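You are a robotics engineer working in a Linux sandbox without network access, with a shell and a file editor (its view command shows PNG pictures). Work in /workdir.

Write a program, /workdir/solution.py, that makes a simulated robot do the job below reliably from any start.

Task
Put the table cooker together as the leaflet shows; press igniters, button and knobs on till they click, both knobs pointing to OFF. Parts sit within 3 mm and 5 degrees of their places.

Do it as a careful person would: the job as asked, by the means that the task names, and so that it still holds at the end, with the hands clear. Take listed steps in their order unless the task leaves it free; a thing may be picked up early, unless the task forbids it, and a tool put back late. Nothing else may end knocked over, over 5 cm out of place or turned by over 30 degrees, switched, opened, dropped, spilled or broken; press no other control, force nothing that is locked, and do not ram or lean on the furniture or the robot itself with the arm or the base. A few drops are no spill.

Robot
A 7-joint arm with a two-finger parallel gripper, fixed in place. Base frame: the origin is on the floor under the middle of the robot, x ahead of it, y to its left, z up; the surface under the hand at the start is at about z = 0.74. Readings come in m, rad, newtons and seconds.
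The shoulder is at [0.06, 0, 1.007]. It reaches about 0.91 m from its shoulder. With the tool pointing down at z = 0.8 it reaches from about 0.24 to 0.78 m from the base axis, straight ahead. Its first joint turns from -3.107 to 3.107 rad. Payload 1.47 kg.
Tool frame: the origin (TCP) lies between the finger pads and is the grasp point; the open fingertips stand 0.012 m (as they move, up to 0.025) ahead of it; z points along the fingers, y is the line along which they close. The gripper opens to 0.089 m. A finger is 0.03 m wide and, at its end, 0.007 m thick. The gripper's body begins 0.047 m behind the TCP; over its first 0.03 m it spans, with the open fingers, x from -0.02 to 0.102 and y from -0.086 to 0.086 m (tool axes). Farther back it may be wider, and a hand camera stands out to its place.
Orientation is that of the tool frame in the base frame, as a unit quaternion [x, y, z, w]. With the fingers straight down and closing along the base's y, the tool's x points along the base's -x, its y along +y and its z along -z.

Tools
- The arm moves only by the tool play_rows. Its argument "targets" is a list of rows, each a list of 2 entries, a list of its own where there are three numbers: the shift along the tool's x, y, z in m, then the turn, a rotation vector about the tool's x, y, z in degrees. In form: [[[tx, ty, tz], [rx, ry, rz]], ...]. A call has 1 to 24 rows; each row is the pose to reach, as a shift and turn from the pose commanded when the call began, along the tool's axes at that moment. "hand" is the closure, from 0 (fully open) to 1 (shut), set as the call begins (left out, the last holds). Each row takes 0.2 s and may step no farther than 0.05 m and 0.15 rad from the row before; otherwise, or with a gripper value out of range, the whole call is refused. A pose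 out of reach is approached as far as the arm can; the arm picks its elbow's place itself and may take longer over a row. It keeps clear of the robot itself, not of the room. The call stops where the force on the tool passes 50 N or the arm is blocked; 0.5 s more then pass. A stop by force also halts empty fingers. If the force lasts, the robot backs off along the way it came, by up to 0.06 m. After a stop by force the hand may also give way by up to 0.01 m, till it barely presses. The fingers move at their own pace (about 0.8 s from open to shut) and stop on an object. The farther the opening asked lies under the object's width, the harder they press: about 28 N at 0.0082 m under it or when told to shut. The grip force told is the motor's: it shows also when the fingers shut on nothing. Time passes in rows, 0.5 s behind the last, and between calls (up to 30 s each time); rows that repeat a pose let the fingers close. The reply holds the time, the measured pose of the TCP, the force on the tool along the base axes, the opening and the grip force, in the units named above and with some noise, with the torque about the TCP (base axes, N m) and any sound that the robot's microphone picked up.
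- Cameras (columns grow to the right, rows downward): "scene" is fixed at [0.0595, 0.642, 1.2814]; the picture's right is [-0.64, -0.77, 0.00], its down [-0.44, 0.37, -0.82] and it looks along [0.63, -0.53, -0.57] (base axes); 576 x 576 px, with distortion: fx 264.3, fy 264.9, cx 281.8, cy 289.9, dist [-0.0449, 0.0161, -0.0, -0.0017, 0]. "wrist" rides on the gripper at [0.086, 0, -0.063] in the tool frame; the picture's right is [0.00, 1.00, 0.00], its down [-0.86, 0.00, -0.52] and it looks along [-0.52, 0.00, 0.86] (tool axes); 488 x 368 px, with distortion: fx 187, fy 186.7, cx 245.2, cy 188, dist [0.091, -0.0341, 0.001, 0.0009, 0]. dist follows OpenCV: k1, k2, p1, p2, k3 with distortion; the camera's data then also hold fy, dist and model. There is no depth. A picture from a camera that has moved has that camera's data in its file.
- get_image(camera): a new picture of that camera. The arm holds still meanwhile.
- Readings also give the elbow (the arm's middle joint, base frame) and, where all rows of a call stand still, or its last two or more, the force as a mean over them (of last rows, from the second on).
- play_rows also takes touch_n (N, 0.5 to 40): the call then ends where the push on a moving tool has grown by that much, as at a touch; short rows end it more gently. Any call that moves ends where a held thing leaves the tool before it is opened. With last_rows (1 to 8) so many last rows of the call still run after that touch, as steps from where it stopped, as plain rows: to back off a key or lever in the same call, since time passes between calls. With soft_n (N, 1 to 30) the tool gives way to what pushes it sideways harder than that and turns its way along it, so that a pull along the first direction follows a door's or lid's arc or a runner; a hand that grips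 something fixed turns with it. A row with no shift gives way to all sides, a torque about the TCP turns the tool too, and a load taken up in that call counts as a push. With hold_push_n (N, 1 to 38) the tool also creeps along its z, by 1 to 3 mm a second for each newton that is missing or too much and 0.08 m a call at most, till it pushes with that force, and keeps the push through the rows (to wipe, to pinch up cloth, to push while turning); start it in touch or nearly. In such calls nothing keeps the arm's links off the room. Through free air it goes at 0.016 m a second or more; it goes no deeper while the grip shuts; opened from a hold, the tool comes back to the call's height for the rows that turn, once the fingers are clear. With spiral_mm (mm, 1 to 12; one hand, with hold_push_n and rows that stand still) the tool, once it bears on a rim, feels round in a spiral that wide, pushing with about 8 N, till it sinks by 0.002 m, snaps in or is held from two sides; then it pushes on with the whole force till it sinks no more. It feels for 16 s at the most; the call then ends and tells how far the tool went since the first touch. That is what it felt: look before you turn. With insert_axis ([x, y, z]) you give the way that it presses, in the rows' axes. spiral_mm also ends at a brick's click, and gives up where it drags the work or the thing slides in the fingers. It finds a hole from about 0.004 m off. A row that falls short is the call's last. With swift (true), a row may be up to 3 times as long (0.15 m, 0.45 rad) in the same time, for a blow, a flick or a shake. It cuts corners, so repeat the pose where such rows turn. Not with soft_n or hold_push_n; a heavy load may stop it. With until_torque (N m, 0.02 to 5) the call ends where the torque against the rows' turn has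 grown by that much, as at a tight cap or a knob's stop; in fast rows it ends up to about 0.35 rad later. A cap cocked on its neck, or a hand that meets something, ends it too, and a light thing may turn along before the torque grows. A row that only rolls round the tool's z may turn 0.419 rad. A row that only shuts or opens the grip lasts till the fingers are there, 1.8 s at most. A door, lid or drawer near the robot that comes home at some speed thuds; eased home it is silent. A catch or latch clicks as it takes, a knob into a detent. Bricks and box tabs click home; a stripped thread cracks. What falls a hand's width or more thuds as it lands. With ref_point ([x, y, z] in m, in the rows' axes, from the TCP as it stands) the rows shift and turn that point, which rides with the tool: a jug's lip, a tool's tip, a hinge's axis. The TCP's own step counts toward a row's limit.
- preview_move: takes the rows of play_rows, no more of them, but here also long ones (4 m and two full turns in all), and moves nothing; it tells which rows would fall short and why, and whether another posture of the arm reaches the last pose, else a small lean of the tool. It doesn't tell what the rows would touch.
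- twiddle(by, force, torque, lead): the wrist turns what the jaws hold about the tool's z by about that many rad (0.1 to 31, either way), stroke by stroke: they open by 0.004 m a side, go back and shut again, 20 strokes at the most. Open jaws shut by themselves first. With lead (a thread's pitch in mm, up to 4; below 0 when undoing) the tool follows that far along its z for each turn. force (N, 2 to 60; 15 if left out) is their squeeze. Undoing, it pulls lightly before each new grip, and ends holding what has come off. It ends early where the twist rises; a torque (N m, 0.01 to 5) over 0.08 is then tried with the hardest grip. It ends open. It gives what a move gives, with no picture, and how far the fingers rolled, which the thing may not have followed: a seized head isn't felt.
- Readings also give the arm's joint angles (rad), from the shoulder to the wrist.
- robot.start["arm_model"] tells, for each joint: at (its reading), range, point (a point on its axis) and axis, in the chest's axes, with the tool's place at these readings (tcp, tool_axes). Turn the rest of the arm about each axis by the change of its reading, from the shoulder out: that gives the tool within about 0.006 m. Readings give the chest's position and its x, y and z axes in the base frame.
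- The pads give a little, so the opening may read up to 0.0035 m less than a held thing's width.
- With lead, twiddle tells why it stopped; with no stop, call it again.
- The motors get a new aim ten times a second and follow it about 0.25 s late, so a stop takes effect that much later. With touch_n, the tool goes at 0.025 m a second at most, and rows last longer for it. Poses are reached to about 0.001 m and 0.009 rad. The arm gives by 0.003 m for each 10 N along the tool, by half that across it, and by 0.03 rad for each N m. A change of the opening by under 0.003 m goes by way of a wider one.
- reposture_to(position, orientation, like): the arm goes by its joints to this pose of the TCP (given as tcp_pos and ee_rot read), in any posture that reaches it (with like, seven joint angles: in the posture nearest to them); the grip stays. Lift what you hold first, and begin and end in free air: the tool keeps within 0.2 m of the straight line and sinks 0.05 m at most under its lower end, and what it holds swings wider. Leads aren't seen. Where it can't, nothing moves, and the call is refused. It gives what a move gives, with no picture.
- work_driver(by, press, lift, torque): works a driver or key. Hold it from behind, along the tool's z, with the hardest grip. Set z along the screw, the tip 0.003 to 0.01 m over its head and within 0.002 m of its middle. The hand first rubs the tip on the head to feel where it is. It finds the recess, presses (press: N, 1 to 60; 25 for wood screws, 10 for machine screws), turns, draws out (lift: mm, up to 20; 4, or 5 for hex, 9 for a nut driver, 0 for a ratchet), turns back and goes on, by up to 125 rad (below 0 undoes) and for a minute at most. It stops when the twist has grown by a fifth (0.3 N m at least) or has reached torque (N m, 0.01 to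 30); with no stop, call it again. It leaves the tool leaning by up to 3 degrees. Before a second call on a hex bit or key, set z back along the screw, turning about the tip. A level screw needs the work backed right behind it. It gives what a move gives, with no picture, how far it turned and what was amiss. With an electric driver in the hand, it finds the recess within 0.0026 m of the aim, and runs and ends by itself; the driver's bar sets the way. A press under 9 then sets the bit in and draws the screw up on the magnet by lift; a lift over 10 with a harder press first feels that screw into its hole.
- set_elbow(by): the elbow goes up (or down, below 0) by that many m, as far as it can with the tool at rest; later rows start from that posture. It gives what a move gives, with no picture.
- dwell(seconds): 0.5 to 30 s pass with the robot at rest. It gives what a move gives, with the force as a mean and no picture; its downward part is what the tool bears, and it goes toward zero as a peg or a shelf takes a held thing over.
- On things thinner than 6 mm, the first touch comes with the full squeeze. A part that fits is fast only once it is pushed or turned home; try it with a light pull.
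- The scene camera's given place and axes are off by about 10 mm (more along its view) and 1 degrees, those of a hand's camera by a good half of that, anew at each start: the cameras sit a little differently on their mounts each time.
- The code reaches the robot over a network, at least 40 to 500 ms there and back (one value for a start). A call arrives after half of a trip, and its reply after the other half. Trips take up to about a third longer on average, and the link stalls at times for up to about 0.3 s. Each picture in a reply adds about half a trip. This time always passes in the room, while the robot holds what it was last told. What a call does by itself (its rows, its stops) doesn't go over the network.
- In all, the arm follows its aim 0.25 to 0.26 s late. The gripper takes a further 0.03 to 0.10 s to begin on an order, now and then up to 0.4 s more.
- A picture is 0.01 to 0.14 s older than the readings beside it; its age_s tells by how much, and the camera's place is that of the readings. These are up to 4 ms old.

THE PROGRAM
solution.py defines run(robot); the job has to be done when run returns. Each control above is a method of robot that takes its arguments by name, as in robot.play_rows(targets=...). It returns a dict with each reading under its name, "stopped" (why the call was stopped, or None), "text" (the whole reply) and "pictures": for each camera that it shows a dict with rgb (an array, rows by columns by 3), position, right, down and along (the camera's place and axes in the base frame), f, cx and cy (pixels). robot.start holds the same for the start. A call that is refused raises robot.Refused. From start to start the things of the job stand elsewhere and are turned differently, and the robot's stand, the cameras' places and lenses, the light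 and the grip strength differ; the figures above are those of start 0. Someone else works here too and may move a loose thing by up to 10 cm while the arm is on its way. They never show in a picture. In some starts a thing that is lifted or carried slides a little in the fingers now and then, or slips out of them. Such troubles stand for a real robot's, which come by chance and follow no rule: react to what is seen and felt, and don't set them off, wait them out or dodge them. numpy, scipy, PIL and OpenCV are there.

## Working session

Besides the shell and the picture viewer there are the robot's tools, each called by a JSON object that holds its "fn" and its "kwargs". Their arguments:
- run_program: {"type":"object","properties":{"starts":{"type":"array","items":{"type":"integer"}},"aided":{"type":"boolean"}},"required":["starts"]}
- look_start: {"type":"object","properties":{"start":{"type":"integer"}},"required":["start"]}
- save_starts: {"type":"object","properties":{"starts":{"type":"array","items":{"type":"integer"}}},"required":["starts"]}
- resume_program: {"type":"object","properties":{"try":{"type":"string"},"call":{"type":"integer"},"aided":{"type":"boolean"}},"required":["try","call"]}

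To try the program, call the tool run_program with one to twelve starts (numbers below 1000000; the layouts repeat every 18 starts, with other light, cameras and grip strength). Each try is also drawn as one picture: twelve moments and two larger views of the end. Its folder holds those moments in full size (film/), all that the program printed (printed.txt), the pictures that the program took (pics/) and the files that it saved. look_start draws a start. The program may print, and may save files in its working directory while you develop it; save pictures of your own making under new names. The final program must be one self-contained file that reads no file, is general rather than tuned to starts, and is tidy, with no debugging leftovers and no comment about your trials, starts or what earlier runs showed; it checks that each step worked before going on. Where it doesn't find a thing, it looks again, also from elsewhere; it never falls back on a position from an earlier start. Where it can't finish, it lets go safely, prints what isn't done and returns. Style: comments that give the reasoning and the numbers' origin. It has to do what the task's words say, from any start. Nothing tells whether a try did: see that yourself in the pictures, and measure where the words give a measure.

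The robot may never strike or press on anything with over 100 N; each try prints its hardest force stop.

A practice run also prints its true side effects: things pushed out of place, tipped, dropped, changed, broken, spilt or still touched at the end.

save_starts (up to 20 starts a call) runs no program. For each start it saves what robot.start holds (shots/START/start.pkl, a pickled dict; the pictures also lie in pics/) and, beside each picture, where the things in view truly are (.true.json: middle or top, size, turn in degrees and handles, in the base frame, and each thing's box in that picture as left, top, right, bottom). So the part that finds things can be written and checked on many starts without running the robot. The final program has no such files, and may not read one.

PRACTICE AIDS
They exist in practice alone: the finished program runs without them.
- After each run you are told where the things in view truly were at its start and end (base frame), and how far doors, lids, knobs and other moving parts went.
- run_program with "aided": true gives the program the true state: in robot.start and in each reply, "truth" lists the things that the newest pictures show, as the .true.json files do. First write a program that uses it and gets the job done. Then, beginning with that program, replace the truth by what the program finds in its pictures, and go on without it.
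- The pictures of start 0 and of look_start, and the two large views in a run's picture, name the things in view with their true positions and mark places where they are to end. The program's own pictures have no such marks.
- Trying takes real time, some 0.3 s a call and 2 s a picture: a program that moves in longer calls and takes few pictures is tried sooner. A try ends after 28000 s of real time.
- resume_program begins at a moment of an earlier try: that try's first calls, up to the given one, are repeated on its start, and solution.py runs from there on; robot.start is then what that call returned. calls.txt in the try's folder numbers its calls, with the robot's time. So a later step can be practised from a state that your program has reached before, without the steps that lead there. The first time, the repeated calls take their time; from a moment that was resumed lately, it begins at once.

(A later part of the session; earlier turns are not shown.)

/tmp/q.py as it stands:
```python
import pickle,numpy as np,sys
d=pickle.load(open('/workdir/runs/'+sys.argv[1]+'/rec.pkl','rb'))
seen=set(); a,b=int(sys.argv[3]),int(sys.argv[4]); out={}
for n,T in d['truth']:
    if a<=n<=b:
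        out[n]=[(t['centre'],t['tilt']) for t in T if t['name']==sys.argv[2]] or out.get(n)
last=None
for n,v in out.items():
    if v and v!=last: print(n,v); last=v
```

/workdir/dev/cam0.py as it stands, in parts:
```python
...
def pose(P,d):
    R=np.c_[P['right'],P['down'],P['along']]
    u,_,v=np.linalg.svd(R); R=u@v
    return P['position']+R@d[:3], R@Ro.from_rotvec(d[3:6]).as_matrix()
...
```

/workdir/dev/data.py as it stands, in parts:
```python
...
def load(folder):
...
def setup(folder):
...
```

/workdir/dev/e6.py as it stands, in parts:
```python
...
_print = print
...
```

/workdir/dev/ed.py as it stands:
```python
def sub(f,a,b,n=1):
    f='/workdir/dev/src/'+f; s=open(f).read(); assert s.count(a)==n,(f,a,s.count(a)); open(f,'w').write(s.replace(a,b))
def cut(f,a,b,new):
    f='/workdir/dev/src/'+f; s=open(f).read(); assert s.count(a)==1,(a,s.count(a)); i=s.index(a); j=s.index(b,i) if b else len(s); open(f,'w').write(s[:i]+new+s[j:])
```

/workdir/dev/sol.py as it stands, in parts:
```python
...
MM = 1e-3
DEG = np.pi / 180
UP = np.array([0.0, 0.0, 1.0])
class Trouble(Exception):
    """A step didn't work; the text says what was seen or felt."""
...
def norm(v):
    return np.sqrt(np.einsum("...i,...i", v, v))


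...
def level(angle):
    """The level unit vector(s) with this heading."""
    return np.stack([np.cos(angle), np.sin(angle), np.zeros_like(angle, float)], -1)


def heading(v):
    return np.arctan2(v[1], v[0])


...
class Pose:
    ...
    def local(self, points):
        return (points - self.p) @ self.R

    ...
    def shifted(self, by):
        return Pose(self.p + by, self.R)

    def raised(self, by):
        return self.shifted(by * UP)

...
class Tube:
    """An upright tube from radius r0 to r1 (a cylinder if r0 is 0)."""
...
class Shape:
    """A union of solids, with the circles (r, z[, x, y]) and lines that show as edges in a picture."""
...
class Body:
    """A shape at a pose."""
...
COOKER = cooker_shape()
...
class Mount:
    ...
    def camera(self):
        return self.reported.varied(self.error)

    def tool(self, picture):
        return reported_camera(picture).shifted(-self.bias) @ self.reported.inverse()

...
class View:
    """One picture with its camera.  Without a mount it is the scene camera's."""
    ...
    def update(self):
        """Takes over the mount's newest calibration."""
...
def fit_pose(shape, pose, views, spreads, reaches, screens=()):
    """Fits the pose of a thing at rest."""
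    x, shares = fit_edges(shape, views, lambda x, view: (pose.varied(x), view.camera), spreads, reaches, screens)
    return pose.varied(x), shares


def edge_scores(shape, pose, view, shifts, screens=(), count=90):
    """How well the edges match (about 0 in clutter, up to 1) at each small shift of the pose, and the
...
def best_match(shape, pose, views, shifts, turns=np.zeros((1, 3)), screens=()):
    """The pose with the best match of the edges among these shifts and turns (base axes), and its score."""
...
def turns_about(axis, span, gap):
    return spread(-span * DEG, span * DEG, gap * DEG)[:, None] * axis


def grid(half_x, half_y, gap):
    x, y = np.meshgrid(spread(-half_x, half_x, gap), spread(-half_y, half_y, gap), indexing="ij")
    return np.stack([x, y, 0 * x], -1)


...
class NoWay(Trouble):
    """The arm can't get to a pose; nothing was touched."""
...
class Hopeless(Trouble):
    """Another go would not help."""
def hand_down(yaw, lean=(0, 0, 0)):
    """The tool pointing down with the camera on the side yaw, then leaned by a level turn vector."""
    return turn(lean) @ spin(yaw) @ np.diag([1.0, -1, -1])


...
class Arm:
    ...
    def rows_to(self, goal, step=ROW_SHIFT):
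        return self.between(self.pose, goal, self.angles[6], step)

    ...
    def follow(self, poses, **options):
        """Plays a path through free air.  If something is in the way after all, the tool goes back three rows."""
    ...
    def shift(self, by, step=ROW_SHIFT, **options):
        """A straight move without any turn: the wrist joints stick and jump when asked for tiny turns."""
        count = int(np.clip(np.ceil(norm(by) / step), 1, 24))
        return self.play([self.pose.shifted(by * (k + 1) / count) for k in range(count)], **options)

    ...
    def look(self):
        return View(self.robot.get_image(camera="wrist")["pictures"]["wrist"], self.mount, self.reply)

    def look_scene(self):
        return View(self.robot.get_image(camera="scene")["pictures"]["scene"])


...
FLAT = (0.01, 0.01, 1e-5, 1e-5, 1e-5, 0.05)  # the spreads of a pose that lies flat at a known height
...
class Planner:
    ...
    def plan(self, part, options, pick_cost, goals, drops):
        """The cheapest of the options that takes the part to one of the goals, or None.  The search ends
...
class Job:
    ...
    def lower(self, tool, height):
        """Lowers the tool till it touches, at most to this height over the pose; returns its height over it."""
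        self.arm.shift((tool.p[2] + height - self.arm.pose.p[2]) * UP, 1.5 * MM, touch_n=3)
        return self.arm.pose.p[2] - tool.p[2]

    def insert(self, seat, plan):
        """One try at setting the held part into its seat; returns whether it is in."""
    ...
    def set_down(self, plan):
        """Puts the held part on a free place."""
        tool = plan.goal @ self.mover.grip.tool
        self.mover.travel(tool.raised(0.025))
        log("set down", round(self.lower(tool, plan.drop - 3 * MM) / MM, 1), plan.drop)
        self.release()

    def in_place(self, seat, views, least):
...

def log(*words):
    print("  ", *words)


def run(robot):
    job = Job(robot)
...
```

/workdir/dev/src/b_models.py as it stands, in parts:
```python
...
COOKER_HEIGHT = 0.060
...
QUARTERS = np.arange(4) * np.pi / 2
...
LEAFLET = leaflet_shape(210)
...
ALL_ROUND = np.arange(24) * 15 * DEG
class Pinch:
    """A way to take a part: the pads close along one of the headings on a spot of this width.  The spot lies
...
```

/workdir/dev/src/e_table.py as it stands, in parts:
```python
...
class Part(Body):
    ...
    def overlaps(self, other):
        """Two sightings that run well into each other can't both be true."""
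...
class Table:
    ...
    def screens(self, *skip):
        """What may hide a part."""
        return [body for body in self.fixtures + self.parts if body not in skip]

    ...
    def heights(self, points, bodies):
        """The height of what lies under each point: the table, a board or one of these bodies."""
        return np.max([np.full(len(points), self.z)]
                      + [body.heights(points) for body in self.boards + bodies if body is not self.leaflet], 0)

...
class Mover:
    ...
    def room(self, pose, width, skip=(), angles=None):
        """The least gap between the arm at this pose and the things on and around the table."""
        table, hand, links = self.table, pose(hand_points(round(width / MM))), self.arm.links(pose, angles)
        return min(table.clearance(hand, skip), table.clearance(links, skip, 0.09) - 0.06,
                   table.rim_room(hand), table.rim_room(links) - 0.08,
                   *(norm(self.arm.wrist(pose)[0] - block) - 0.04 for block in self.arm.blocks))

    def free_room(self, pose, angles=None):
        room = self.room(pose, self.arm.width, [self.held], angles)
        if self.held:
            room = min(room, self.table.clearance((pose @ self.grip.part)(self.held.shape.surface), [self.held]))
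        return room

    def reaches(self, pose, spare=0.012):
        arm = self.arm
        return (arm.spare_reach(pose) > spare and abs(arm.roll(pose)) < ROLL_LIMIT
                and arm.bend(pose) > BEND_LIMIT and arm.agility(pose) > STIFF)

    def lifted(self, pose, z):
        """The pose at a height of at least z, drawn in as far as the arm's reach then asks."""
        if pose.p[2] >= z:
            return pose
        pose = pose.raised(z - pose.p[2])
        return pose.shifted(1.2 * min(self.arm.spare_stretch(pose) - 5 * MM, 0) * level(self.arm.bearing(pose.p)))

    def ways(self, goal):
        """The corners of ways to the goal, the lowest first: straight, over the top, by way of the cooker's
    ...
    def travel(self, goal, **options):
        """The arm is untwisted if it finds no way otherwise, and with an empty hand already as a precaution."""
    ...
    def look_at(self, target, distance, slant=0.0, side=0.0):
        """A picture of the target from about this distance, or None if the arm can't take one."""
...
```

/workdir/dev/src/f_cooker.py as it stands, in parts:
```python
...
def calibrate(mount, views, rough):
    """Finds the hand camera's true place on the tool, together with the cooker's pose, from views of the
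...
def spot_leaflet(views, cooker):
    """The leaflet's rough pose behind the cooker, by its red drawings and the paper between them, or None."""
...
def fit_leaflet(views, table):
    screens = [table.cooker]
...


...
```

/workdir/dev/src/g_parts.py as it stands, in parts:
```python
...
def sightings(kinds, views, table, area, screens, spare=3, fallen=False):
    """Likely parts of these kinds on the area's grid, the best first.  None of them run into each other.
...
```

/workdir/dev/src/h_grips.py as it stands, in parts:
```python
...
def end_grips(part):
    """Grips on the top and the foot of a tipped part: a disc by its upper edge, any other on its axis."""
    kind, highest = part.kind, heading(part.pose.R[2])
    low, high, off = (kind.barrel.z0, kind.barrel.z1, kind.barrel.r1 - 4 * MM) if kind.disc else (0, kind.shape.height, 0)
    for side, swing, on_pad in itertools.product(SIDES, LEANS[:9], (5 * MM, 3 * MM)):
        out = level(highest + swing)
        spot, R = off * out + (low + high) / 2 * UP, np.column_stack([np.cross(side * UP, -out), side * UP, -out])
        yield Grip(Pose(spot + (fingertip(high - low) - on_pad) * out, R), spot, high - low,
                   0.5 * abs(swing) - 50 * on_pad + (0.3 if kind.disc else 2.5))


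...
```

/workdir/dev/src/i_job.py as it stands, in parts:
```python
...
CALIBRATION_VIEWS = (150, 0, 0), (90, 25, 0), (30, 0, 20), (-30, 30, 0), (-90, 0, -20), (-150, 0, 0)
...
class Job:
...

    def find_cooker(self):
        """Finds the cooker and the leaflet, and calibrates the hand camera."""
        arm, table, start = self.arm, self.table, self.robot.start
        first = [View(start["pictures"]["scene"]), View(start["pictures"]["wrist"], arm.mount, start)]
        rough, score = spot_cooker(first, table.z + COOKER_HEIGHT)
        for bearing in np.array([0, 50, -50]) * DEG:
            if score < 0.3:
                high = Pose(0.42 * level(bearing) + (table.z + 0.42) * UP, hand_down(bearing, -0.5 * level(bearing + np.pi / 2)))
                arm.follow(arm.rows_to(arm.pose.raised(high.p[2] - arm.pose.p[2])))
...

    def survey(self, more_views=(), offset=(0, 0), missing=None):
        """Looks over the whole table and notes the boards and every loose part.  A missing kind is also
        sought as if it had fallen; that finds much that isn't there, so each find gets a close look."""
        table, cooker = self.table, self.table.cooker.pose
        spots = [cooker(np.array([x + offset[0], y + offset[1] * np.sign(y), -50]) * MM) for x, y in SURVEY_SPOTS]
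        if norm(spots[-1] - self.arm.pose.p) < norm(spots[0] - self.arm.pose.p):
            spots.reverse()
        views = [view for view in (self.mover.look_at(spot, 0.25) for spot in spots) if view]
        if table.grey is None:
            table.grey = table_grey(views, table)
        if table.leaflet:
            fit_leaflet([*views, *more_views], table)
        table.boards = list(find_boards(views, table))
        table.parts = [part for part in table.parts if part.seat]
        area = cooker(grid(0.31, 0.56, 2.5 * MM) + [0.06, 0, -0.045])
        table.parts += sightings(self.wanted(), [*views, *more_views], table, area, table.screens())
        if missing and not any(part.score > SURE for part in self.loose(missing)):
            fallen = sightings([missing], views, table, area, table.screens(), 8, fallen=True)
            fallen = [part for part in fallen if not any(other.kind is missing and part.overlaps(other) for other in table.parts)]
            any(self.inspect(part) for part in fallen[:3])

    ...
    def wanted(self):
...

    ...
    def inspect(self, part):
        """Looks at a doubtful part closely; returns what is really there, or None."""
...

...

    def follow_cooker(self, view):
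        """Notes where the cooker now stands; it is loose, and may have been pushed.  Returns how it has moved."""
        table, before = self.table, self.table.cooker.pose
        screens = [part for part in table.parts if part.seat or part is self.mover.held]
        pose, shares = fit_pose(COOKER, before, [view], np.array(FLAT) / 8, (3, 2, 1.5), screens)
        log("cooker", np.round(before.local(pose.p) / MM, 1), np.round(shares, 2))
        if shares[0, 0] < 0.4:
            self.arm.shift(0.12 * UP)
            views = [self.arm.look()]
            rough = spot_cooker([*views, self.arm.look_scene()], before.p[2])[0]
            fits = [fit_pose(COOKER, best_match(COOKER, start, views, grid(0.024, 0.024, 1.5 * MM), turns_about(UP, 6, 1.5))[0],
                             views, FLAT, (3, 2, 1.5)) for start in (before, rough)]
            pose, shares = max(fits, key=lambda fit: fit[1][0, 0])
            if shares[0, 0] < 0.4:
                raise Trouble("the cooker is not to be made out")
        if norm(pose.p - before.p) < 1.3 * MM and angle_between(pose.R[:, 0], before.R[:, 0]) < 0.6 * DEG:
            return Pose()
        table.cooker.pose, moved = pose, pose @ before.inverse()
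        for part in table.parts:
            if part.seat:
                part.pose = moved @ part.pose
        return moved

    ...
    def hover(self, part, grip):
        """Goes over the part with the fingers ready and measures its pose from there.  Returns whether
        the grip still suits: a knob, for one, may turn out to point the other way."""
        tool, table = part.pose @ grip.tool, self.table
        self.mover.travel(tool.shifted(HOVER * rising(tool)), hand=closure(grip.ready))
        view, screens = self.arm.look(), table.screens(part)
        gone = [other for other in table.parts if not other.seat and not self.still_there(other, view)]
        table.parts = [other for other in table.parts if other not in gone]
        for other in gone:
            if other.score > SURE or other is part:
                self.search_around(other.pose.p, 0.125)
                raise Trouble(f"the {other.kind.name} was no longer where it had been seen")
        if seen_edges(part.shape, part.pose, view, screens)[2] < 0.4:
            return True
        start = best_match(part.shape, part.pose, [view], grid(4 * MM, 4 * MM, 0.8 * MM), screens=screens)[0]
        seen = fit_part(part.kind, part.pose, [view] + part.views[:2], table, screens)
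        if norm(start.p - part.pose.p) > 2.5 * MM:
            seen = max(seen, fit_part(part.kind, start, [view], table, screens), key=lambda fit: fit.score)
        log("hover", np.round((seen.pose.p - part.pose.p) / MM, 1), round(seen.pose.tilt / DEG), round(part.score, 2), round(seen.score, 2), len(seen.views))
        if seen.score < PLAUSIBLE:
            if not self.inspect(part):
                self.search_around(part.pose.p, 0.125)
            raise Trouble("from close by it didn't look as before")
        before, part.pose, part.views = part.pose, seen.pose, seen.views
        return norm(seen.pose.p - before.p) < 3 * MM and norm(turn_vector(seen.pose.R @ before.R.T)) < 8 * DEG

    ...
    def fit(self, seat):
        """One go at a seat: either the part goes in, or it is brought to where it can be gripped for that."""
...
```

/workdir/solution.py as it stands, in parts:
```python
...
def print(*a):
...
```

```bash
cd /workdir/dev; cat src/a_geom.py src/f_cooker.py
```

```text
"""Assembles the two-burner table cooker in the order of its leaflet.

The hand camera is first calibrated on the cooker's top plate.  Every part is
then found by matching the edges of a solid model of it to the pictures, gripped
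in a way that is checked against a model of the table, measured again in the
hand, fitted by touch and looked at in its place.

Lengths are in metres and angles in radians, except in the models, which are
written in millimetres.  The models' sizes were measured in calibrated close-ups.
"""
import itertools
from contextlib import suppress
from functools import cached_property, lru_cache

import cv2
import numpy as np
from scipy import ndimage
from scipy.optimize import least_squares
from scipy.spatial.transform import Rotation

MM = 1e-3
DEG = np.pi / 180
UP = np.array([0.0, 0.0, 1.0])


class Trouble(Exception):
    """A step didn't work; the text says what was seen or felt."""


# ----------------------------------------------------------------- geometry

def norm(v):
    return np.sqrt(np.einsum("...i,...i", v, v))


def unit(v):
    return v / (norm(v)[..., None] + 1e-12)


def wrap(angle, period=2 * np.pi):
    return (angle + period / 2) % period - period / 2


def turn(vector):
    return Rotation.from_rotvec(vector).as_matrix()


def turn_vector(R):
    return Rotation.from_matrix(R).as_rotvec()


def spin(angle):
    c, s = np.cos(angle), np.sin(angle)
    return np.array([[c, -s, 0], [s, c, 0], [0, 0, 1]])


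def level(angle):
    """The level unit vector(s) with this heading."""
    return np.stack([np.cos(angle), np.sin(angle), np.zeros_like(angle, float)], -1)


def heading(v):
    return np.arctan2(v[1], v[0])


def angle_between(a, b):
    return np.arctan2(norm(np.cross(a, b)), a @ b)


def align(a, b):
    """The shortest turn from direction a to direction b."""
    return turn(unit(np.cross(a, b)) * angle_between(a, b))


class Pose:
    def __init__(self, p=(0, 0, 0), R=np.eye(3)):
        self.p, self.R = np.array(p, float), R

    def __matmul__(self, other):
        return Pose(self(other.p), self.R @ other.R)

    def __call__(self, points):
        return points @ self.R.T + self.p

    def local(self, points):
        return (points - self.p) @ self.R

    def inverse(self):
        return Pose(-self.p @ self.R, self.R.T)

    def shifted(self, by):
        return Pose(self.p + by, self.R)

    def raised(self, by):
        return self.shifted(by * UP)

    def varied(self, x):
        """Shifted by x[:3] and turned about its own origin by x[3:6], in the parent's axes."""
        return Pose(self.p + x[:3], turn(x[3:6]) @ self.R)

    @property
    def axis(self):
        return self.R[:, 2]

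    @property
    def tilt(self):
        return angle_between(self.axis, UP)

    @property
    def lying(self):
        return self.tilt > 55 * DEG


# ------------------------------------------------------------------- solids

SKIN = 0.2 * MM  # rays may graze a solid this deeply, or its own edges would count as hidden


def slab(start, step, low, high):
    """The stretch of t over which start + t * step lies between low and high."""
    step = np.where(np.abs(step) < 1e-9, 1e-9, step)
    a, b = (low - start) / step, (high - start) / step
    return np.minimum(a, b), np.maximum(a, b)


def box_distance(excess):
    """Signed distance to a box, from how far a point lies beyond its faces along each axis."""
    return norm(np.maximum(excess, 0)) + np.minimum(excess.max(-1), 0)


class Tube:
    """An upright tube from radius r0 to r1 (a cylinder if r0 is 0)."""

    def __init__(self, r0, r1, z0, z1, at=(0, 0)):
        self.r0, self.r1, self.z0, self.z1 = (v * MM for v in (r0 or -r1, r1, z0, z1))
        self.at, self.top = np.array(at) * MM, self.z1

    def distance(self, X):
        r, z = norm(X[..., :2] - self.at), X[..., 2]
        return box_distance(np.stack([np.maximum(self.r0 - r, r - self.r1),
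                                      np.maximum(self.z0 - z, z - self.z1)], -1))

    def hides(self, X, eye):
        ray = eye - X
        t0, t1 = slab(X[:, 2], ray[:, 2], self.z0 + SKIN, self.z1 - SKIN)
        t0, t1 = np.maximum(t0, 0), np.minimum(t1, 1)
        start, step = X[:, :2] - self.at, ray[:, :2]
        closest = np.clip(-(start * step).sum(1) / ((step * step).sum(1) + 1e-12), t0, t1)
        r0, r1, least = (norm(start + step * t[:, None]) for t in (t0, t1, closest))
        return (t0 < t1) & (least < self.r1 - SKIN) & (np.maximum(r0, r1) > self.r0 + SKIN)

    def surface(self, gap):
        radii = {r for r in (self.r0, self.r1) if r > 0}
        points = np.vstack([circle(r, z, gap)[0] for r in radii for z in spread(self.z0, self.z1, gap)])
        return points + [*self.at, 0]


class Box:
    def __init__(self, x0, x1, y0, y1, z0, z1, R=np.eye(3)):
        corners = np.array([[x0, y0, z0], [x1, y1, z1]]) * MM
        self.low, self.high, self.R, self.top = corners.min(0), corners.max(0), R, corners[:, 2].max()

    def distance(self, X):
        X = X @ self.R
        return box_distance(np.maximum(self.low - X, X - self.high))

    def hides(self, X, eye):
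        t0, t1 = slab(X @ self.R, (eye - X) @ self.R, self.low + SKIN, self.high - SKIN)
        return np.maximum(t0.max(1), 0) < np.minimum(t1.min(1), 1)

    def surface(self, gap):
        grid = np.stack(np.meshgrid(*(spread(a, b, gap) for a, b in zip(self.low, self.high))), -1).reshape(-1, 3)
        return grid[((grid == self.low) | (grid == self.high)).any(1)] @ self.R.T


def spread(a, b, gap):
    return np.linspace(a, b, int(np.ceil(abs(b - a) / gap)) + 1)


def circle(r, z, gap):
    """Points on a level circle, and their tangents."""
    count = max(12, int(2 * np.pi * r / gap))
    a = np.arange(count) * 2 * np.pi / count
    return r * level(a) + z * UP, level(a + np.pi / 2)


def stroke(a, b, gap):
    """Points on a straight edge, and their tangents."""
    count = max(1, round(norm(b - a) / gap))
    t = (np.arange(count)[:, None] + 0.5) / count
    return a + t * (b - a), np.tile(unit(b - a), (count, 1))


def outline(corners, R=np.eye(3)):
    corners = np.array(corners, float) @ R.T
    return list(zip(corners[:-1], corners[1:]))


def plate(profile, half, R=np.eye(3)):
    """The edges on both faces of an upright plate with this (x, z) profile."""
    return [edge for y in (-half, half) for edge in outline([(x, y, z) for x, z in profile], R)]


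class Shape:
    """A union of solids, with the circles (r, z[, x, y]) and lines that show as edges in a picture."""

    def __init__(self, solids, circles=(), lines=(), gap=2.5):
        self.solids, self.circles, self.gap = solids, circles, gap * MM
        pieces = [(np.zeros((0, 3)), np.zeros((0, 3)))]
        for r, z, *at in circles:
            points, tangents = circle(r * MM, z * MM, self.gap)
            pieces.append((points + np.array([*(at or (0, 0)), 0]) * MM, tangents))
        pieces += [stroke(a * MM, b * MM, self.gap) for a, b in lines]
        self.points, self.tangents = (np.vstack(column) for column in zip(*pieces))

    def distance(self, X):
        return np.min([solid.distance(X) for solid in self.solids], 0)

    def hides(self, X, eye):
        return np.any([solid.hides(X, eye) for solid in self.solids], 0)

    @cached_property
    def surface(self):
        return np.vstack([solid.surface(5 * MM) for solid in self.solids])

    @cached_property
    def radius(self):
        return norm(self.surface[:, :2]).max()

    @cached_property
    def height(self):
        return self.surface[:, 2].max()

    @cached_property
    def bounds(self):
        return self.surface.min(0), self.surface.max(0)

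    def edges(self, eye):
        """The edge points seen from the eye, the flanks of tall cylinders included, and their tangents."""
        pieces = [(self.points, self.tangents)]
        for tube in self.solids:
            if isinstance(tube, Tube) and tube.z1 - tube.z0 > 5 * MM and tube.r1 > 4 * MM and not tube.at.any():
                half = np.arccos(tube.r1 / max(norm(eye[:2]), tube.r1))
                for foot in tube.r1 * level(heading(eye) + np.array([-half, half])):
                    pieces.append(stroke(foot + tube.z0 * UP, foot + tube.z1 * UP, self.gap))
        points, tangents = (np.vstack(column) for column in zip(*pieces))
        # An edge that points at the eye shrinks to nothing in the picture.
        keep = ~self.hides(points, eye) & (norm(np.cross(tangents, unit(eye - points))) > 0.35)
        return points[keep], tangents[keep]


class Body:
    """A shape at a pose."""

    def __init__(self, shape, pose):
        self.shape, self.pose = shape, pose

    def clearance(self, X, enough=0.03):
        """The least distance to these points, as far as it is under enough."""
        X, (low, high) = self.pose.local(X), self.shape.bounds
        X = X[((X > low - enough) & (X < high + enough)).all(1)]
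        return min(self.shape.distance(X).min(), enough) if len(X) else enough

    def heights(self, X):
        """The height of the body's top over each of these points, or 0 beside it; its tilt is left out."""
        X, z = self.pose.local(X * [1, 1, 0] + self.pose.p * UP), np.zeros(len(X))
        near = norm(X[:, :2]) < self.shape.radius + MM
        for solid in self.shape.solids if near.any() else ():
            under = solid.distance(X[near] * [1, 1, 0] + solid.top * UP) < 1e-6
            z[near] = np.maximum(z[near], under * (self.pose.p[2] + solid.top))
        return z

    def hides(self, X, eye):
        X, eye = self.pose.local(X), self.pose.local(eye)
        t0, t1 = slab(X, eye - X, *self.shape.bounds)
        hidden = np.maximum(t0.max(1), 0) < np.minimum(t1.min(1), 1)
        if hidden.any():
            hidden[hidden] = self.shape.hides(X[hidden], eye)
        return hidden


# ------------------------------------------------ finding the cooker and the leaflet

def mean_at(views, points, image, screens=()):
    """The mean of image(view), stretched from -1 to 1, over the views that show each point; 0 where none does."""
    total = count = 0
    for view in views:
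        seen = view.sees(points, screens)
        total, count = total + seen * (2 * sample(image(view), view.project(points)) - 1), count + seen
    return total / np.maximum(count, 1)


def red_at(views, points):
    return mean_at(views, points, lambda view: view.redness)


PATCH_GAP = 6 * MM
FLAT = (0.01, 0.01, 1e-5, 1e-5, 1e-5, 0.05)  # the spreads of a pose that lies flat at a known height


def spot_patch(values, shape, yaws, holes=lambda x, y: False):
    """For each yaw, how well the values on the ground grid fit (up to 1) a patch of the shape's size."""
    half = np.abs(shape.bounds[0][:2])
    for yaw in yaws:
        local = grid(0.24, 0.24, PATCH_GAP) @ spin(yaw)[:, :2]
        inside = (np.abs(local) < half).all(2) & ~np.array(holes(local[..., 0] / MM, local[..., 1] / MM))
        rest = (np.abs(local) < half + 0.025).all(2) & ~inside
        template = (inside / inside.sum() - rest / rest.sum()) / 2
        yield yaw, cv2.filter2D(values.astype(np.float32), -1, template, borderType=cv2.BORDER_CONSTANT)


def spot_cooker(views, z):
    """The cooker's rough pose, from the red of its top plate, and how well that fits (up to 1)."""
    ground, best = grid(0.9, 0.9, PATCH_GAP) + z * UP, (-1, None)
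    for yaw, scores in spot_patch(red_at(views, ground), COOKER, np.arange(0, 360, 3) * DEG,
                                  lambda x, y: np.hypot(x - WELL_X, abs(y) - WELL_Y) < 47):
        scores[ground @ level(yaw) < 0] = -1  # its knobs face whoever is to work at it
        if scores.max() > best[0]:
            best = scores.max(), Pose(ground.reshape(-1, 3)[scores.argmax()], spin(yaw))
    return best[::-1]


def calibrate(mount, views, rough):
    """Finds the hand camera's true place on the tool, together with the cooker's pose, from views of the
    cooker with the hand turned and leaned in several ways.  Returns that pose."""
    mount.match_readings(views)
    corners, sightings = COOKER.points[::20], []
    for view in views:
        view.update()
        pose = best_match(COOKER, rough, [view], grid(0.026, 0.026, 1.5 * MM), turns_about(UP, 3, 1.5))[0]
        pose = fit_pose(COOKER, pose, [view], [0.01] * 3 + [0.03] * 3, (5, 3, 2))[0]
        sightings.append(view.project(pose(corners)))

    def model(x, view):
        return rough.varied(np.array([*x[:3], 0, 0, x[3]])), view.tool @ mount.reported.varied(x[4:])

    spreads = np.array([0.05, 0.05, 0.01, 0.1] + [0.01] * 3 + [0.02] * 3)

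    def misfit(x):
        gaps = [(view.lens((model(x, view)[1].inverse() @ model(x, view)[0])(corners)) - pixels)[view.within(pixels)]
                for view, pixels in zip(views, sightings)]
        return np.concatenate([np.vstack(gaps).ravel(), x / spreads])

    first = least_squares(misfit, np.zeros(10), x_scale=spreads, loss="cauchy", f_scale=2).x
    x, shares = fit_edges(COOKER, views, lambda x, view: model(first + x, view), spreads, (3, 2, 1.5, 1, 1))
    if np.median(shares[:, 0]) < 0.45:
        raise Trouble("the cooker's edges don't fit the pictures")
    mount.error = (first + x)[4:]
    for view in views:
        view.update()
    return model(first + x, views[0])[0]


def spot_leaflet(views, cooker):
    """The leaflet's rough pose behind the cooker, by its red drawings and the paper between them, or None."""
    paper = [(s, h) for s in (100, 0, -100) for h in (174, 262)] + [(0, 130), (0, 218)]
    red, white = (np.array([(0, s + aside, h) for s, h in spots for aside in (-12, 12)]) @ LEAFLET_LEAN.T * MM
                  for spots in (DRAWINGS, paper))
    feet, best = cooker(grid(0.11, 0.16, 0.01).reshape(-1, 1, 3) + [0.24, 0, -COOKER_HEIGHT]), (0.25, None)
    for yaw in np.arange(-18, 19, 3) * DEG:
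        R = spin(yaw) @ cooker.R
        scores = red_at(views, feet + red @ R.T).mean(1) - red_at(views, feet + white @ R.T).mean(1)
        if scores.max() > best[0]:
            best = scores.max(), Pose(feet[scores.argmax(), 0], R)
    return best[1]


def fit_leaflet(views, table):
    screens = [table.cooker]
    pose = best_match(LEAFLET, table.leaflet.pose, views, grid(0.03, 0.03, 2 * MM), turns_about(UP, 6, 1), screens)[0]
    table.leaflet.pose = fit_pose(LEAFLET, pose, views, FLAT, (3, 2, 1.5), screens)[0]


def table_grey(views, table):
    """The bare table's shades: the median of the least coloured third of what lies around the cooker."""
    ground = table.cooker.pose(grid(0.22, 0.5, 0.01) - COOKER_HEIGHT * UP)
    shades = np.vstack([sample(view.shades, view.project(ground))[view.sees(ground, table.fixtures) > 0]
                        for view in views])
    return np.median(shades[np.argsort(norm(shades[:, 1:]))[:len(shades) // 3]], 0)


def find_boards(views, table):
    """The green and the yellow board, as far as they are there."""
    ground = table.cooker.pose(grid(0.42, 0.66, PATCH_GAP) + (BOARD_HEIGHT - COOKER_HEIGHT) * UP)
    for colour in BOARD_COLOURS:
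        values = mean_at(views, ground, lambda view: table.likeness(view.shades, colour, (0, 0)).astype(np.float32),
                         table.fixtures)
        yaw, scores = max(spot_patch(values, BOARD, np.arange(0, 180, 2) * DEG), key=lambda s: s[1].max())
        if scores.max() > 0.2:
            pose = Pose(ground.reshape(-1, 3)[scores.argmax()] - BOARD_HEIGHT * UP, spin(yaw) @ table.cooker.pose.R)
            pose = best_match(BOARD, pose, views, grid(0.012, 0.012, MM), turns_about(UP, 2, 0.5), table.fixtures)[0]
            yield Body(BOARD, fit_pose(BOARD, pose, views, FLAT, (2, 1.5, 1), table.fixtures)[0])
```

```bash
cd /workdir/dev; cat > /tmp/p1.py <<'E'
from ed import *
sub('c_camera.py','''    @cached_property
    def colour(self):
''','''    @property
    def colour(self):
''')
sub('c_camera.py','''    @cached_property
    def gradients(self):
''','''    @property
    def gradients(self):
''')
sub('c_camera.py','''    @cached_property
    def redness(self):
''','''    @cached_property
    def redness(self):
''')
sub('i_job.py','''        log("set down", round(self.lower(tool, plan.drop - 3 * MM) / MM, 1), plan.drop)
''','''        self.lower(tool, plan.drop - 3 * MM)
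        log("set down", round((self.arm.pose.p[2] - tool.p[2]) / MM, 1), plan.drop)
''')
sub('i_job.py','''def log(*words):
    print("  ", *words)


''','')
E
PYTHONPATH=. python3 /tmp/p1.py; cat > mk.py <<'E'
import glob,sys,re
s=''.join(open(f).read() for f in sorted(glob.glob('/workdir/dev/src/*.py')))
open('/workdir/dev/sol.py','w').write(s+'\n\ndef log(*words):\n    print("  ", *words)\n')
clean=''.join(l for l in s.splitlines(True) if not re.match(r'\s*log\(',l))
open('/workdir/dev/clean.py','w').write(clean)
if len(sys.argv)>1:
    open('/workdir/solution.py','w').write(clean if sys.argv[1]=='-' else s+'\n\n'+''.join(open('/workdir/dev/'+f).read() for f in sys.argv[1:]))
E
python3 mk.py; awk 'length>120{print FILENAME":"FNR": "length": "$0}' clean.py | cut -c1-175; python3 - <<'E'
import ast,re
src=open('/workdir/dev/clean.py').read(); t=ast.parse(src)
names=set()
for n in ast.walk(t):
    if isinstance(n,(ast.FunctionDef,ast.ClassDef)): names.add(n.name)
    if isinstance(n,ast.Name) and isinstance(n.ctx,ast.Store): names.add(n.id)
    if isinstance(n,ast.Attribute) and isinstance(n.ctx,ast.Store): names.add(n.attr)
    if isinstance(n,ast.alias): names.add((n.asname or n.name))
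print('used once:',[n for n in sorted(names) if len(re.findall(r'\b'+re.escape(n)+r'\b',src))<2])
for f in ast.walk(t):
    if isinstance(f,ast.FunctionDef):
        st={n.id for n in ast.walk(f) if isinstance(n,ast.Name) and isinstance(n.ctx,ast.Store)}|{a.arg for a in f.args.args}
        ld={n.id for n in ast.walk(f) if isinstance(n,ast.Name) and isinstance(n.ctx,ast.Load)}
        if st-ld-{'_','self'}: print(f.name,f.lineno,st-ld-{'_','self'})
E
```

```text
clean.py:356: 124:     return Shape([Tube(35.4, 37.6, 0, 12.7), Tube(37.6, 46, 0, 2), Tube(45.9, 46.5, 0, 10.5), Tube(45.9, 57.8, 10.5, 12.5)],
clean.py:446: 121:             [Pinch(11.2, 18, (7.5, 6, 4.5), QUARTERS[1::2]), Pinch(29.4, 18, (7.5, 6), QUARTERS[::2], cost=0.35)], np.pi)
clean.py:1155: 126:             if all(self.free_room(pose, angles) > min(margin, *(room - MM + 0.3 * norm(pose.p - end.p) for end, room in ends))
clean.py:1408: 122:     inner, outer = (table.heights(middle + r * level(ALL_ROUND), screens) for r in (0.35 * kind.foot, kind.foot + 2 * MM))
clean.py:1591: 122:     low, high, off = (kind.barrel.z0, kind.barrel.z1, kind.barrel.r1 - 4 * MM) if kind.disc else (0, kind.shape.height, 0)
clean.py:1791: 126: SURVEY_SPOTS = (230, 350), (40, 330), (-130, 380), (-160, 190), (-160, 0), (-160, -190), (-130, -380), (40, -330), (230, -350)
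clean.py:1811: 129:                 high = Pose(0.42 * level(bearing) + (table.z + 0.42) * UP, hand_down(bearing, -0.5 * level(bearing + np.pi / 2)))
clean.py:1853: 130:             fallen = [part for part in fallen if not any(other.kind is missing and part.overlaps(other) for other in table.parts)]
clean.py:1868: 124:             table.parts = [part for part in table.parts if part.seat or np.abs(part.pose.p - point)[:2].max() > span - 0.01]
clean.py:1869: 121:             table.parts += sightings(self.wanted(), views, table, point + grid(span, span, 2.5 * MM), table.screens(), 1)
clean.py:1910: 129:         match, seen = edge_scores(part.shape, part.pose, view, grid(3 * MM, 3 * MM, MM).reshape(-1, 3), self.table.screens(part))
clean.py:1926: 128:             fits = [fit_pose(COOKER, best_match(COOKER, start, views, grid(0.024, 0.024, 1.5 * MM), turns_about(UP, 6, 1.5))[0],
clean.py:2033: 123:             if mover.room(tool.raised(plan.drop + 2 * MM), self.arm.width, [mover.held]) < 0 or not mover.reaches(tool, 0):
used once: ['__call__', '__matmul__']
```

```bash
cd /workdir/dev; export OMP_NUM_THREADS=1 OPENBLAS_NUM_THREADS=1; python3 /tmp/q.py 019_start82 "table cooker" 0 30; cat > /tmp/c1.py <<'E'
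import sys; sys.path.insert(0,'/workdir/dev')
from data import *
import sol
np.set_printoptions(precision=2,suppress=True,linewidth=200)
for f in sorted(glob.glob('/workdir/runs/01[69]_*'))+sorted(glob.glob('/workdir/runs/018_*')):
    if not os.path.exists(f+'/rec.pkl'): continue
    d,mount,first,views,cooker,T=load(f)
    V=[v for v in views if v.mount][:6]
    print(f[-11:], fit_pose(COOKER,cooker,V,np.array(FLAT)/100,(1,))[1][:,0],flush=True)
E
timeout 560 python3 /tmp/c1.py
```

```text
0 [([0.455, 0.034, 0.774], 0)]
15 [([0.517, 0.031, 0.774], 0)]
016_start42 [0.98 0.96 0.98 0.97 0.94 0.95]
016_start47 [0.97 0.95 0.88 0.95 0.95 0.96]
016_start49 [0.94 0.94 0.93 0.97 0.95 0.96]
016_start50 [0.94 0.9  0.94 0.91 0.87 0.92]
019_start72 [0.85 0.84 0.82 0.87 0.86 0.9 ]
019_start73 [0.92 0.93 0.92 0.93 0.97 0.96]
019_start74 [0.79 0.8  0.75 0.83 0.83 0.84]
019_start75 [0.99 0.98 0.96 0.99 0.98 0.99]
019_start76 [0.98 0.95 0.95 0.93 0.95 0.96]
019_start77 [0.98 0.96 0.96 0.97 0.98 0.98]
019_start78 [0.97 0.97 0.97 0.98 0.98 0.97]
019_start80 [0.97 0.96 0.96 0.98 0.95 0.98]
019_start81 [0.93 0.92 0.92 0.95 0.94 0.94]
019_start82 [0.97 0.96 0.94 0.98 0.97 0.99]
019_start83 [0.98 0.98 0.96 0.98 0.98 0.97]
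018_start55 [0.92 0.95 0.93 0.94 0.95 0.9 ]
018_start59 [0.98 0.91 0.95 0.93 0.93 0.96]
018_start61 [0.85 0.87 0.87 0.86 0.87 0.9 ]
018_start62 [0.95 0.95 0.96 0.97 0.95 0.98]
018_start63 [0.99 0.97 0.97 0.97 0.99 1.  ]
018_start65 [0.98 0.98 0.96 0.98 0.97 0.99]
```

```bash
cd /workdir/dev; export OMP_NUM_THREADS=1 OPENBLAS_NUM_THREADS=1; cat > /tmp/c2.py <<'E'
import pickle,glob,numpy as np,os
for f in sorted(glob.glob('/workdir/runs/01*')):
    if not os.path.exists(f+'/rec.pkl'): continue
    d=pickle.load(open(f+'/rec.pkl','rb')); last={}
    for n,T in d.get('truth',[]):
        for t in T:
            if any(k in t['name'] for k in ('cooker','board')):
                c=np.array(t['centre'])
                if t['name'] in last and np.linalg.norm(c-last[t['name']])>0.006: print(f[-11:],n,t['name'],np.round(c-last[t['name']],3))
                last[t['name']]=c
E
timeout 300 python3 /tmp/c2.py; cat > /tmp/c3.py <<'E'
import sys; sys.path.insert(0,'/workdir/dev')
from data import *
import re
np.set_printoptions(precision=2,suppress=True,linewidth=200)
out=[]
for f in ['019_start72','019_start74','019_start75','019_start78','019_start83']:
    f='/workdir/runs/'+f
    d,mount,views,table,T=setup(f)
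    idx=[int(m.group(1))-1 for l in open(f+'/log.txt') if (m:=re.search(r' p(\d+) t\d+\] hover',l))]
    r=np.array([fit_pose(COOKER,table.cooker.pose,[views[i]],np.array(FLAT)/8,(3,2,1.5),[table.leaflet])[1][0] for i in idx])
    print(f[-11:]); print(r.T,flush=True)
E
timeout 250 python3 /tmp/c3.py
```

```text
017_start55 15 table cooker [0.058 0.007 0.   ]
019_start82 15 table cooker [ 0.062 -0.003  0.   ]
019_start72
[[0.78 0.91 0.   0.71 0.   0.77 0.43 0.88 0.92 0.43 0.   0.66 0.9  0.41 0.88]
 [0.18 0.1  0.   0.19 0.   0.12 0.26 0.04 0.11 0.34 0.   0.32 0.06 0.24 0.11]]
019_start74
[[0.8  0.56 0.9  0.   0.81 0.54 0.62 0.   0.   0.88 0.51 0.49 0.69 0.93 0.36 0.   0.9  0.44]
 [0.16 0.34 0.05 0.   0.05 0.21 0.18 0.   0.   0.12 0.21 0.17 0.07 0.07 0.3  0.   0.14 0.17]]
019_start75
[[0.96 0.95 0.95 0.92 0.88 0.95 0.64 0.94 0.53 0.55 0.95 0.65 0.48 0.51 0.44 0.87]
 [0.11 0.1  0.12 0.07 0.08 0.14 0.15 0.15 0.12 0.11 0.09 0.39 0.51 0.24 0.28 0.03]]
019_start78
[[0.93 0.   0.   0.98 0.92 0.92 0.68 0.   0.   0.   0.96 0.92 0.96 0.57 0.81 0.37 0.84 0.39]
 [0.33 0.   0.   0.67 0.07 0.12 0.27 0.   0.   0.   0.11 0.07 0.12 0.01 0.04 0.33 0.24 0.29]]
019_start83
[[0.88 0.   0.   0.94 0.   0.9  0.   0.51 0.84 0.96 0.61 0.66 0.65 0.86 0.95 0.   0.96]
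 [0.16 0.   0.   0.66 0.   0.05 0.   0.2  0.21 0.12 0.3  0.19 0.18 0.05 0.09 0.   0.11]]
```

```bash
cd /workdir/dev; cat > /tmp/p1.py <<'E'
from ed import *
cut('i_job.py','    def find_cooker(self):','    def survey(','''    def overview(self, bearing):
        """New pictures of both cameras, with the hand well over the leaflet's height, in this direction."""
        arm, z = self.arm, self.table.z + 0.42
        high = Pose(0.42 * level(bearing) + z * UP, hand_down(bearing, -0.5 * level(bearing + np.pi / 2)))
        with suppress(NoWay):
            arm.follow(arm.rows_to(self.mover.lifted(arm.pose, z)))
            arm.follow(arm.rows_to(high))
        return [arm.look_scene(), arm.look()]

    def calibration_views(self, target):
        arm, views = self.arm, []
        side = -np.sign(arm.angles[6]) or 1  # the hand begins on the side that it is already turned to
        for swing, pitch, sway in np.array(CALIBRATION_VIEWS) * DEG:
            yaw = arm.bearing(target) + side * swing
            R = hand_down(yaw, sway * level(yaw) - pitch * level(yaw + np.pi / 2))
            with suppress(NoWay):
                self.mover.travel(Pose(target - R @ (np.array([-0.08, 0, 0.225]) + arm.mount.camera.p), R))
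                views.append(arm.look())
        return views

    def find_cooker(self):
        """Finds the cooker and the leaflet, and calibrates the hand camera.  Returns the views of the cooker."""
        table, mount, start = self.table, self.arm.mount, self.robot.start
        for bearing in (None, 0, 50 * DEG, -50 * DEG):
            far = ([View(start["pictures"]["scene"]), View(start["pictures"]["wrist"], mount, start)]
                   if bearing is None else self.overview(bearing))
            rough, score = spot_cooker(far, table.z + COOKER_HEIGHT)
            if score > 0.3:
                table.cooker, table.frame = Body(COOKER, rough), rough
                views = self.calibration_views(rough.p)
                if len(views) > 2 and (pose := calibrate(mount, views, rough)):
                    break
            print("The cooker is not to be made out; looking again.")
        else:
            raise Hopeless("the cooker is not to be found")
        table.frame = table.cooker.pose = pose
        table.z = pose.p[2] - COOKER_HEIGHT
        far[1].update()
        if leaflet := spot_leaflet(far + views, pose):
            table.leaflet = Body(LEAFLET, leaflet)
            fit_leaflet(views, table)
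        return views

''')
sub('f_cooker.py','''leaned in several ways.  Returns that pose."""''','''leaned in several ways.  Returns that pose, or None if a view doesn't fit."""''')
sub('f_cooker.py','''    if np.median(shares[:, 0]) < 0.45:
        raise Trouble("the cooker's edges don't fit the pictures")
''','''    if shares[:, 0].min() < 0.45:
        return None
''')
sub('i_job.py','''        views = [view for view in (self.mover.look_at(spot, 0.25) for spot in spots) if view]
''','''        views = [view for view in (self.mover.look_at(spot, 0.25) for spot in spots) if view]
        if not views:
            raise NoWay("the arm can't get over the table")
''')
sub('i_job.py','''            fallen = [part for part in fallen if not any(other.kind is missing and part.overlaps(other) for other in table.parts)]
            any(self.inspect(part) for part in fallen[:3])
''','''            known = [part for part in table.parts if part.kind is missing]
            for part in [part for part in fallen if not any(map(part.overlaps, known))][:3]:
                if self.inspect(part):
                    break
''')
sub('i_job.py','''            table.parts = [part for part in table.parts if part.seat or np.abs(part.pose.p - point)[:2].max() > span - 0.01]
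            table.parts += sightings(self.wanted(), views, table, point + grid(span, span, 2.5 * MM), table.screens(), 1)
''','''            table.parts = [part for part in table.parts
                           if part.seat or np.abs(part.pose.p - point)[:2].max() > span - 0.01]
            area = point + grid(span, span, 2.5 * MM)
            table.parts += sightings(self.wanted(), views, table, area, table.screens(), 1)
''')
sub('i_job.py','''        match, seen = edge_scores(part.shape, part.pose, view, grid(3 * MM, 3 * MM, MM).reshape(-1, 3), self.table.screens(part))
''','''        shifts = grid(3 * MM, 3 * MM, MM).reshape(-1, 3)
        match, seen = edge_scores(part.shape, part.pose, view, shifts, self.table.screens(part))
''')
cut('i_job.py','    def follow_cooker(self, view):','        if norm(pose.p - before.p) < 1.3 * MM','''    def fit_cooker(self, view):
        """The cooker's pose near the known one, the share of its edges that fit, and the share in sight."""
        table = self.table
        pose, shares = fit_pose(COOKER, table.cooker.pose, [view], np.array(FLAT) / 8, (3, 2, 1.5), table.parts)
        return pose, *shares[0]

    def follow_cooker(self, view):
        """Notes where the cooker now stands; it is loose, and may have been pushed.  Returns how it has moved."""
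        table, before = self.table, self.table.cooker.pose
        pose, share, _ = self.fit_cooker(view)
        log("cooker", np.round(before.local(pose.p) / MM, 1), round(share, 2))
        if share < 0.4:
            self.arm.shift(0.12 * UP)
            views, shifts, turns = [self.arm.look()], grid(0.024, 0.024, 1.5 * MM), turns_about(UP, 6, 1.5)
            rough = spot_cooker([*views, self.arm.look_scene()], before.p[2])[0]
            fits = [fit_pose(COOKER, best_match(COOKER, start, views, shifts, turns)[0], views, FLAT, (3, 2, 1.5))
                    for start in (before, rough)]
            pose, shares = max(fits, key=lambda fit: fit[1][0, 0])
            if shares[0, 0] < 0.4:
                raise Trouble("the cooker is not to be made out")
''')
sub('i_job.py','''        view, screens = self.arm.look(), table.screens(part)
''','''        view, screens = self.arm.look(), table.screens(part)
        _, share, in_sight = self.fit_cooker(view)
        if share < 0.2 and in_sight > 0.1:
            self.follow_cooker(self.mover.look_at(table.cooker.pose.p, 0.25) or view)
            raise Trouble("the cooker was no longer where it had been seen")
''')
sub('i_job.py','''            if mover.room(tool.raised(plan.drop + 2 * MM), self.arm.width, [mover.held]) < 0 or not mover.reaches(tool, 0):
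''','''            room = mover.room(tool.raised(plan.drop + 2 * MM), self.arm.width, [mover.held])
            if room < 0 or not mover.reaches(tool, 0):
''')
sub('i_job.py','''SURVEY_SPOTS = (230, 350), (40, 330), (-130, 380), (-160, 190), (-160, 0), (-160, -190), (-130, -380), (40, -330), (230, -350)
''','''SURVEY_SPOTS = ((230, 350), (40, 330), (-130, 380), (-160, 190), (-160, 0),
                (-160, -190), (-130, -380), (40, -330), (230, -350))
''')
sub('b_models.py','''    return Shape([Tube(35.4, 37.6, 0, 12.7), Tube(37.6, 46, 0, 2), Tube(45.9, 46.5, 0, 10.5), Tube(45.9, 57.8, 10.5, 12.5)],
                 [(35.4, 0), (35.4, 12.7), (37.6, 12.7), (45.9, 12.5), (57.8, 12.2)], gap=5)
''','''    solids = [Tube(35.4, 37.6, 0, 12.7), Tube(37.6, 46, 0, 2), Tube(45.9, 46.5, 0, 10.5), Tube(45.9, 57.8, 10.5, 12.5)]
    return Shape(solids, [(35.4, 0), (35.4, 12.7), (37.6, 12.7), (45.9, 12.5), (57.8, 12.2)], gap=5)
''')
sub('b_models.py','''            [Pinch(11.2, 18, (7.5, 6, 4.5), QUARTERS[1::2]), Pinch(29.4, 18, (7.5, 6), QUARTERS[::2], cost=0.35)], np.pi)
''','''            [Pinch(11.2, 18, (7.5, 6, 4.5), QUARTERS[1::2]), Pinch(29.4, 18, (7.5, 6), QUARTERS[::2], cost=0.35)],
            np.pi)
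''')
sub('e_table.py','''            if all(self.free_room(pose, angles) > min(margin, *(room - MM + 0.3 * norm(pose.p - end.p) for end, room in ends))
                   for pose, angles, margin in zip(path, postures, margins)):
''','''            for end, room in ends:
                margins = np.minimum(margins, [room - MM + 0.3 * norm(pose.p - end.p) for pose in path])
            if all(self.free_room(pose, angles) > margin for pose, angles, margin in zip(path, postures, margins)):
''')
sub('g_parts.py','''    inner, outer = (table.heights(middle + r * level(ALL_ROUND), screens) for r in (0.35 * kind.foot, kind.foot + 2 * MM))
''','''    inner, outer = (table.heights(middle + r * level(ALL_ROUND), screens)
                    for r in (0.35 * kind.foot, kind.foot + 2 * MM))
''')
sub('h_grips.py','''    kind, highest = part.kind, heading(part.pose.R[2])
    low, high, off = (kind.barrel.z0, kind.barrel.z1, kind.barrel.r1 - 4 * MM) if kind.disc else (0, kind.shape.height, 0)
''','''    kind, barrel, highest = part.kind, part.kind.barrel, heading(part.pose.R[2])
    low, high, off = (barrel.z0, barrel.z1, barrel.r1 - 4 * MM) if kind.disc else (0, kind.shape.height, 0)
''')
E
PYTHONPATH=. python3 /tmp/p1.py; cat > short.py <<'E'
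import resource
_spot, N = spot_cooker, [0]
def spot_cooker(views, z):
    pose, score = _spot(views, z); N[0] += 1
    log("spot", np.round(pose.p, 3), round(score, 2))
    return (pose.shifted(np.array([-0.03, 0.07, 0])) if N[0] == 1 else pose), score
_survey = Job.survey
def _survey2(self, *a, **k):
    _survey(self, *a, **k)
    self.table.cooker.pose = self.table.cooker.pose @ Pose([0.05, 0.03, 0]); self.seats = self.seats[:2]
    _print("rss", resource.getrusage(resource.RUSAGE_SELF).ru_maxrss // 1024)
Job.survey = _survey2
E
python3 mk.py rec.py e6.py short.py; awk 'length>120{print FILENAME":"FNR": "length": "$0}' clean.py | cut -c1-175; python3 -c "import sol"
```

```text
(no output)
```

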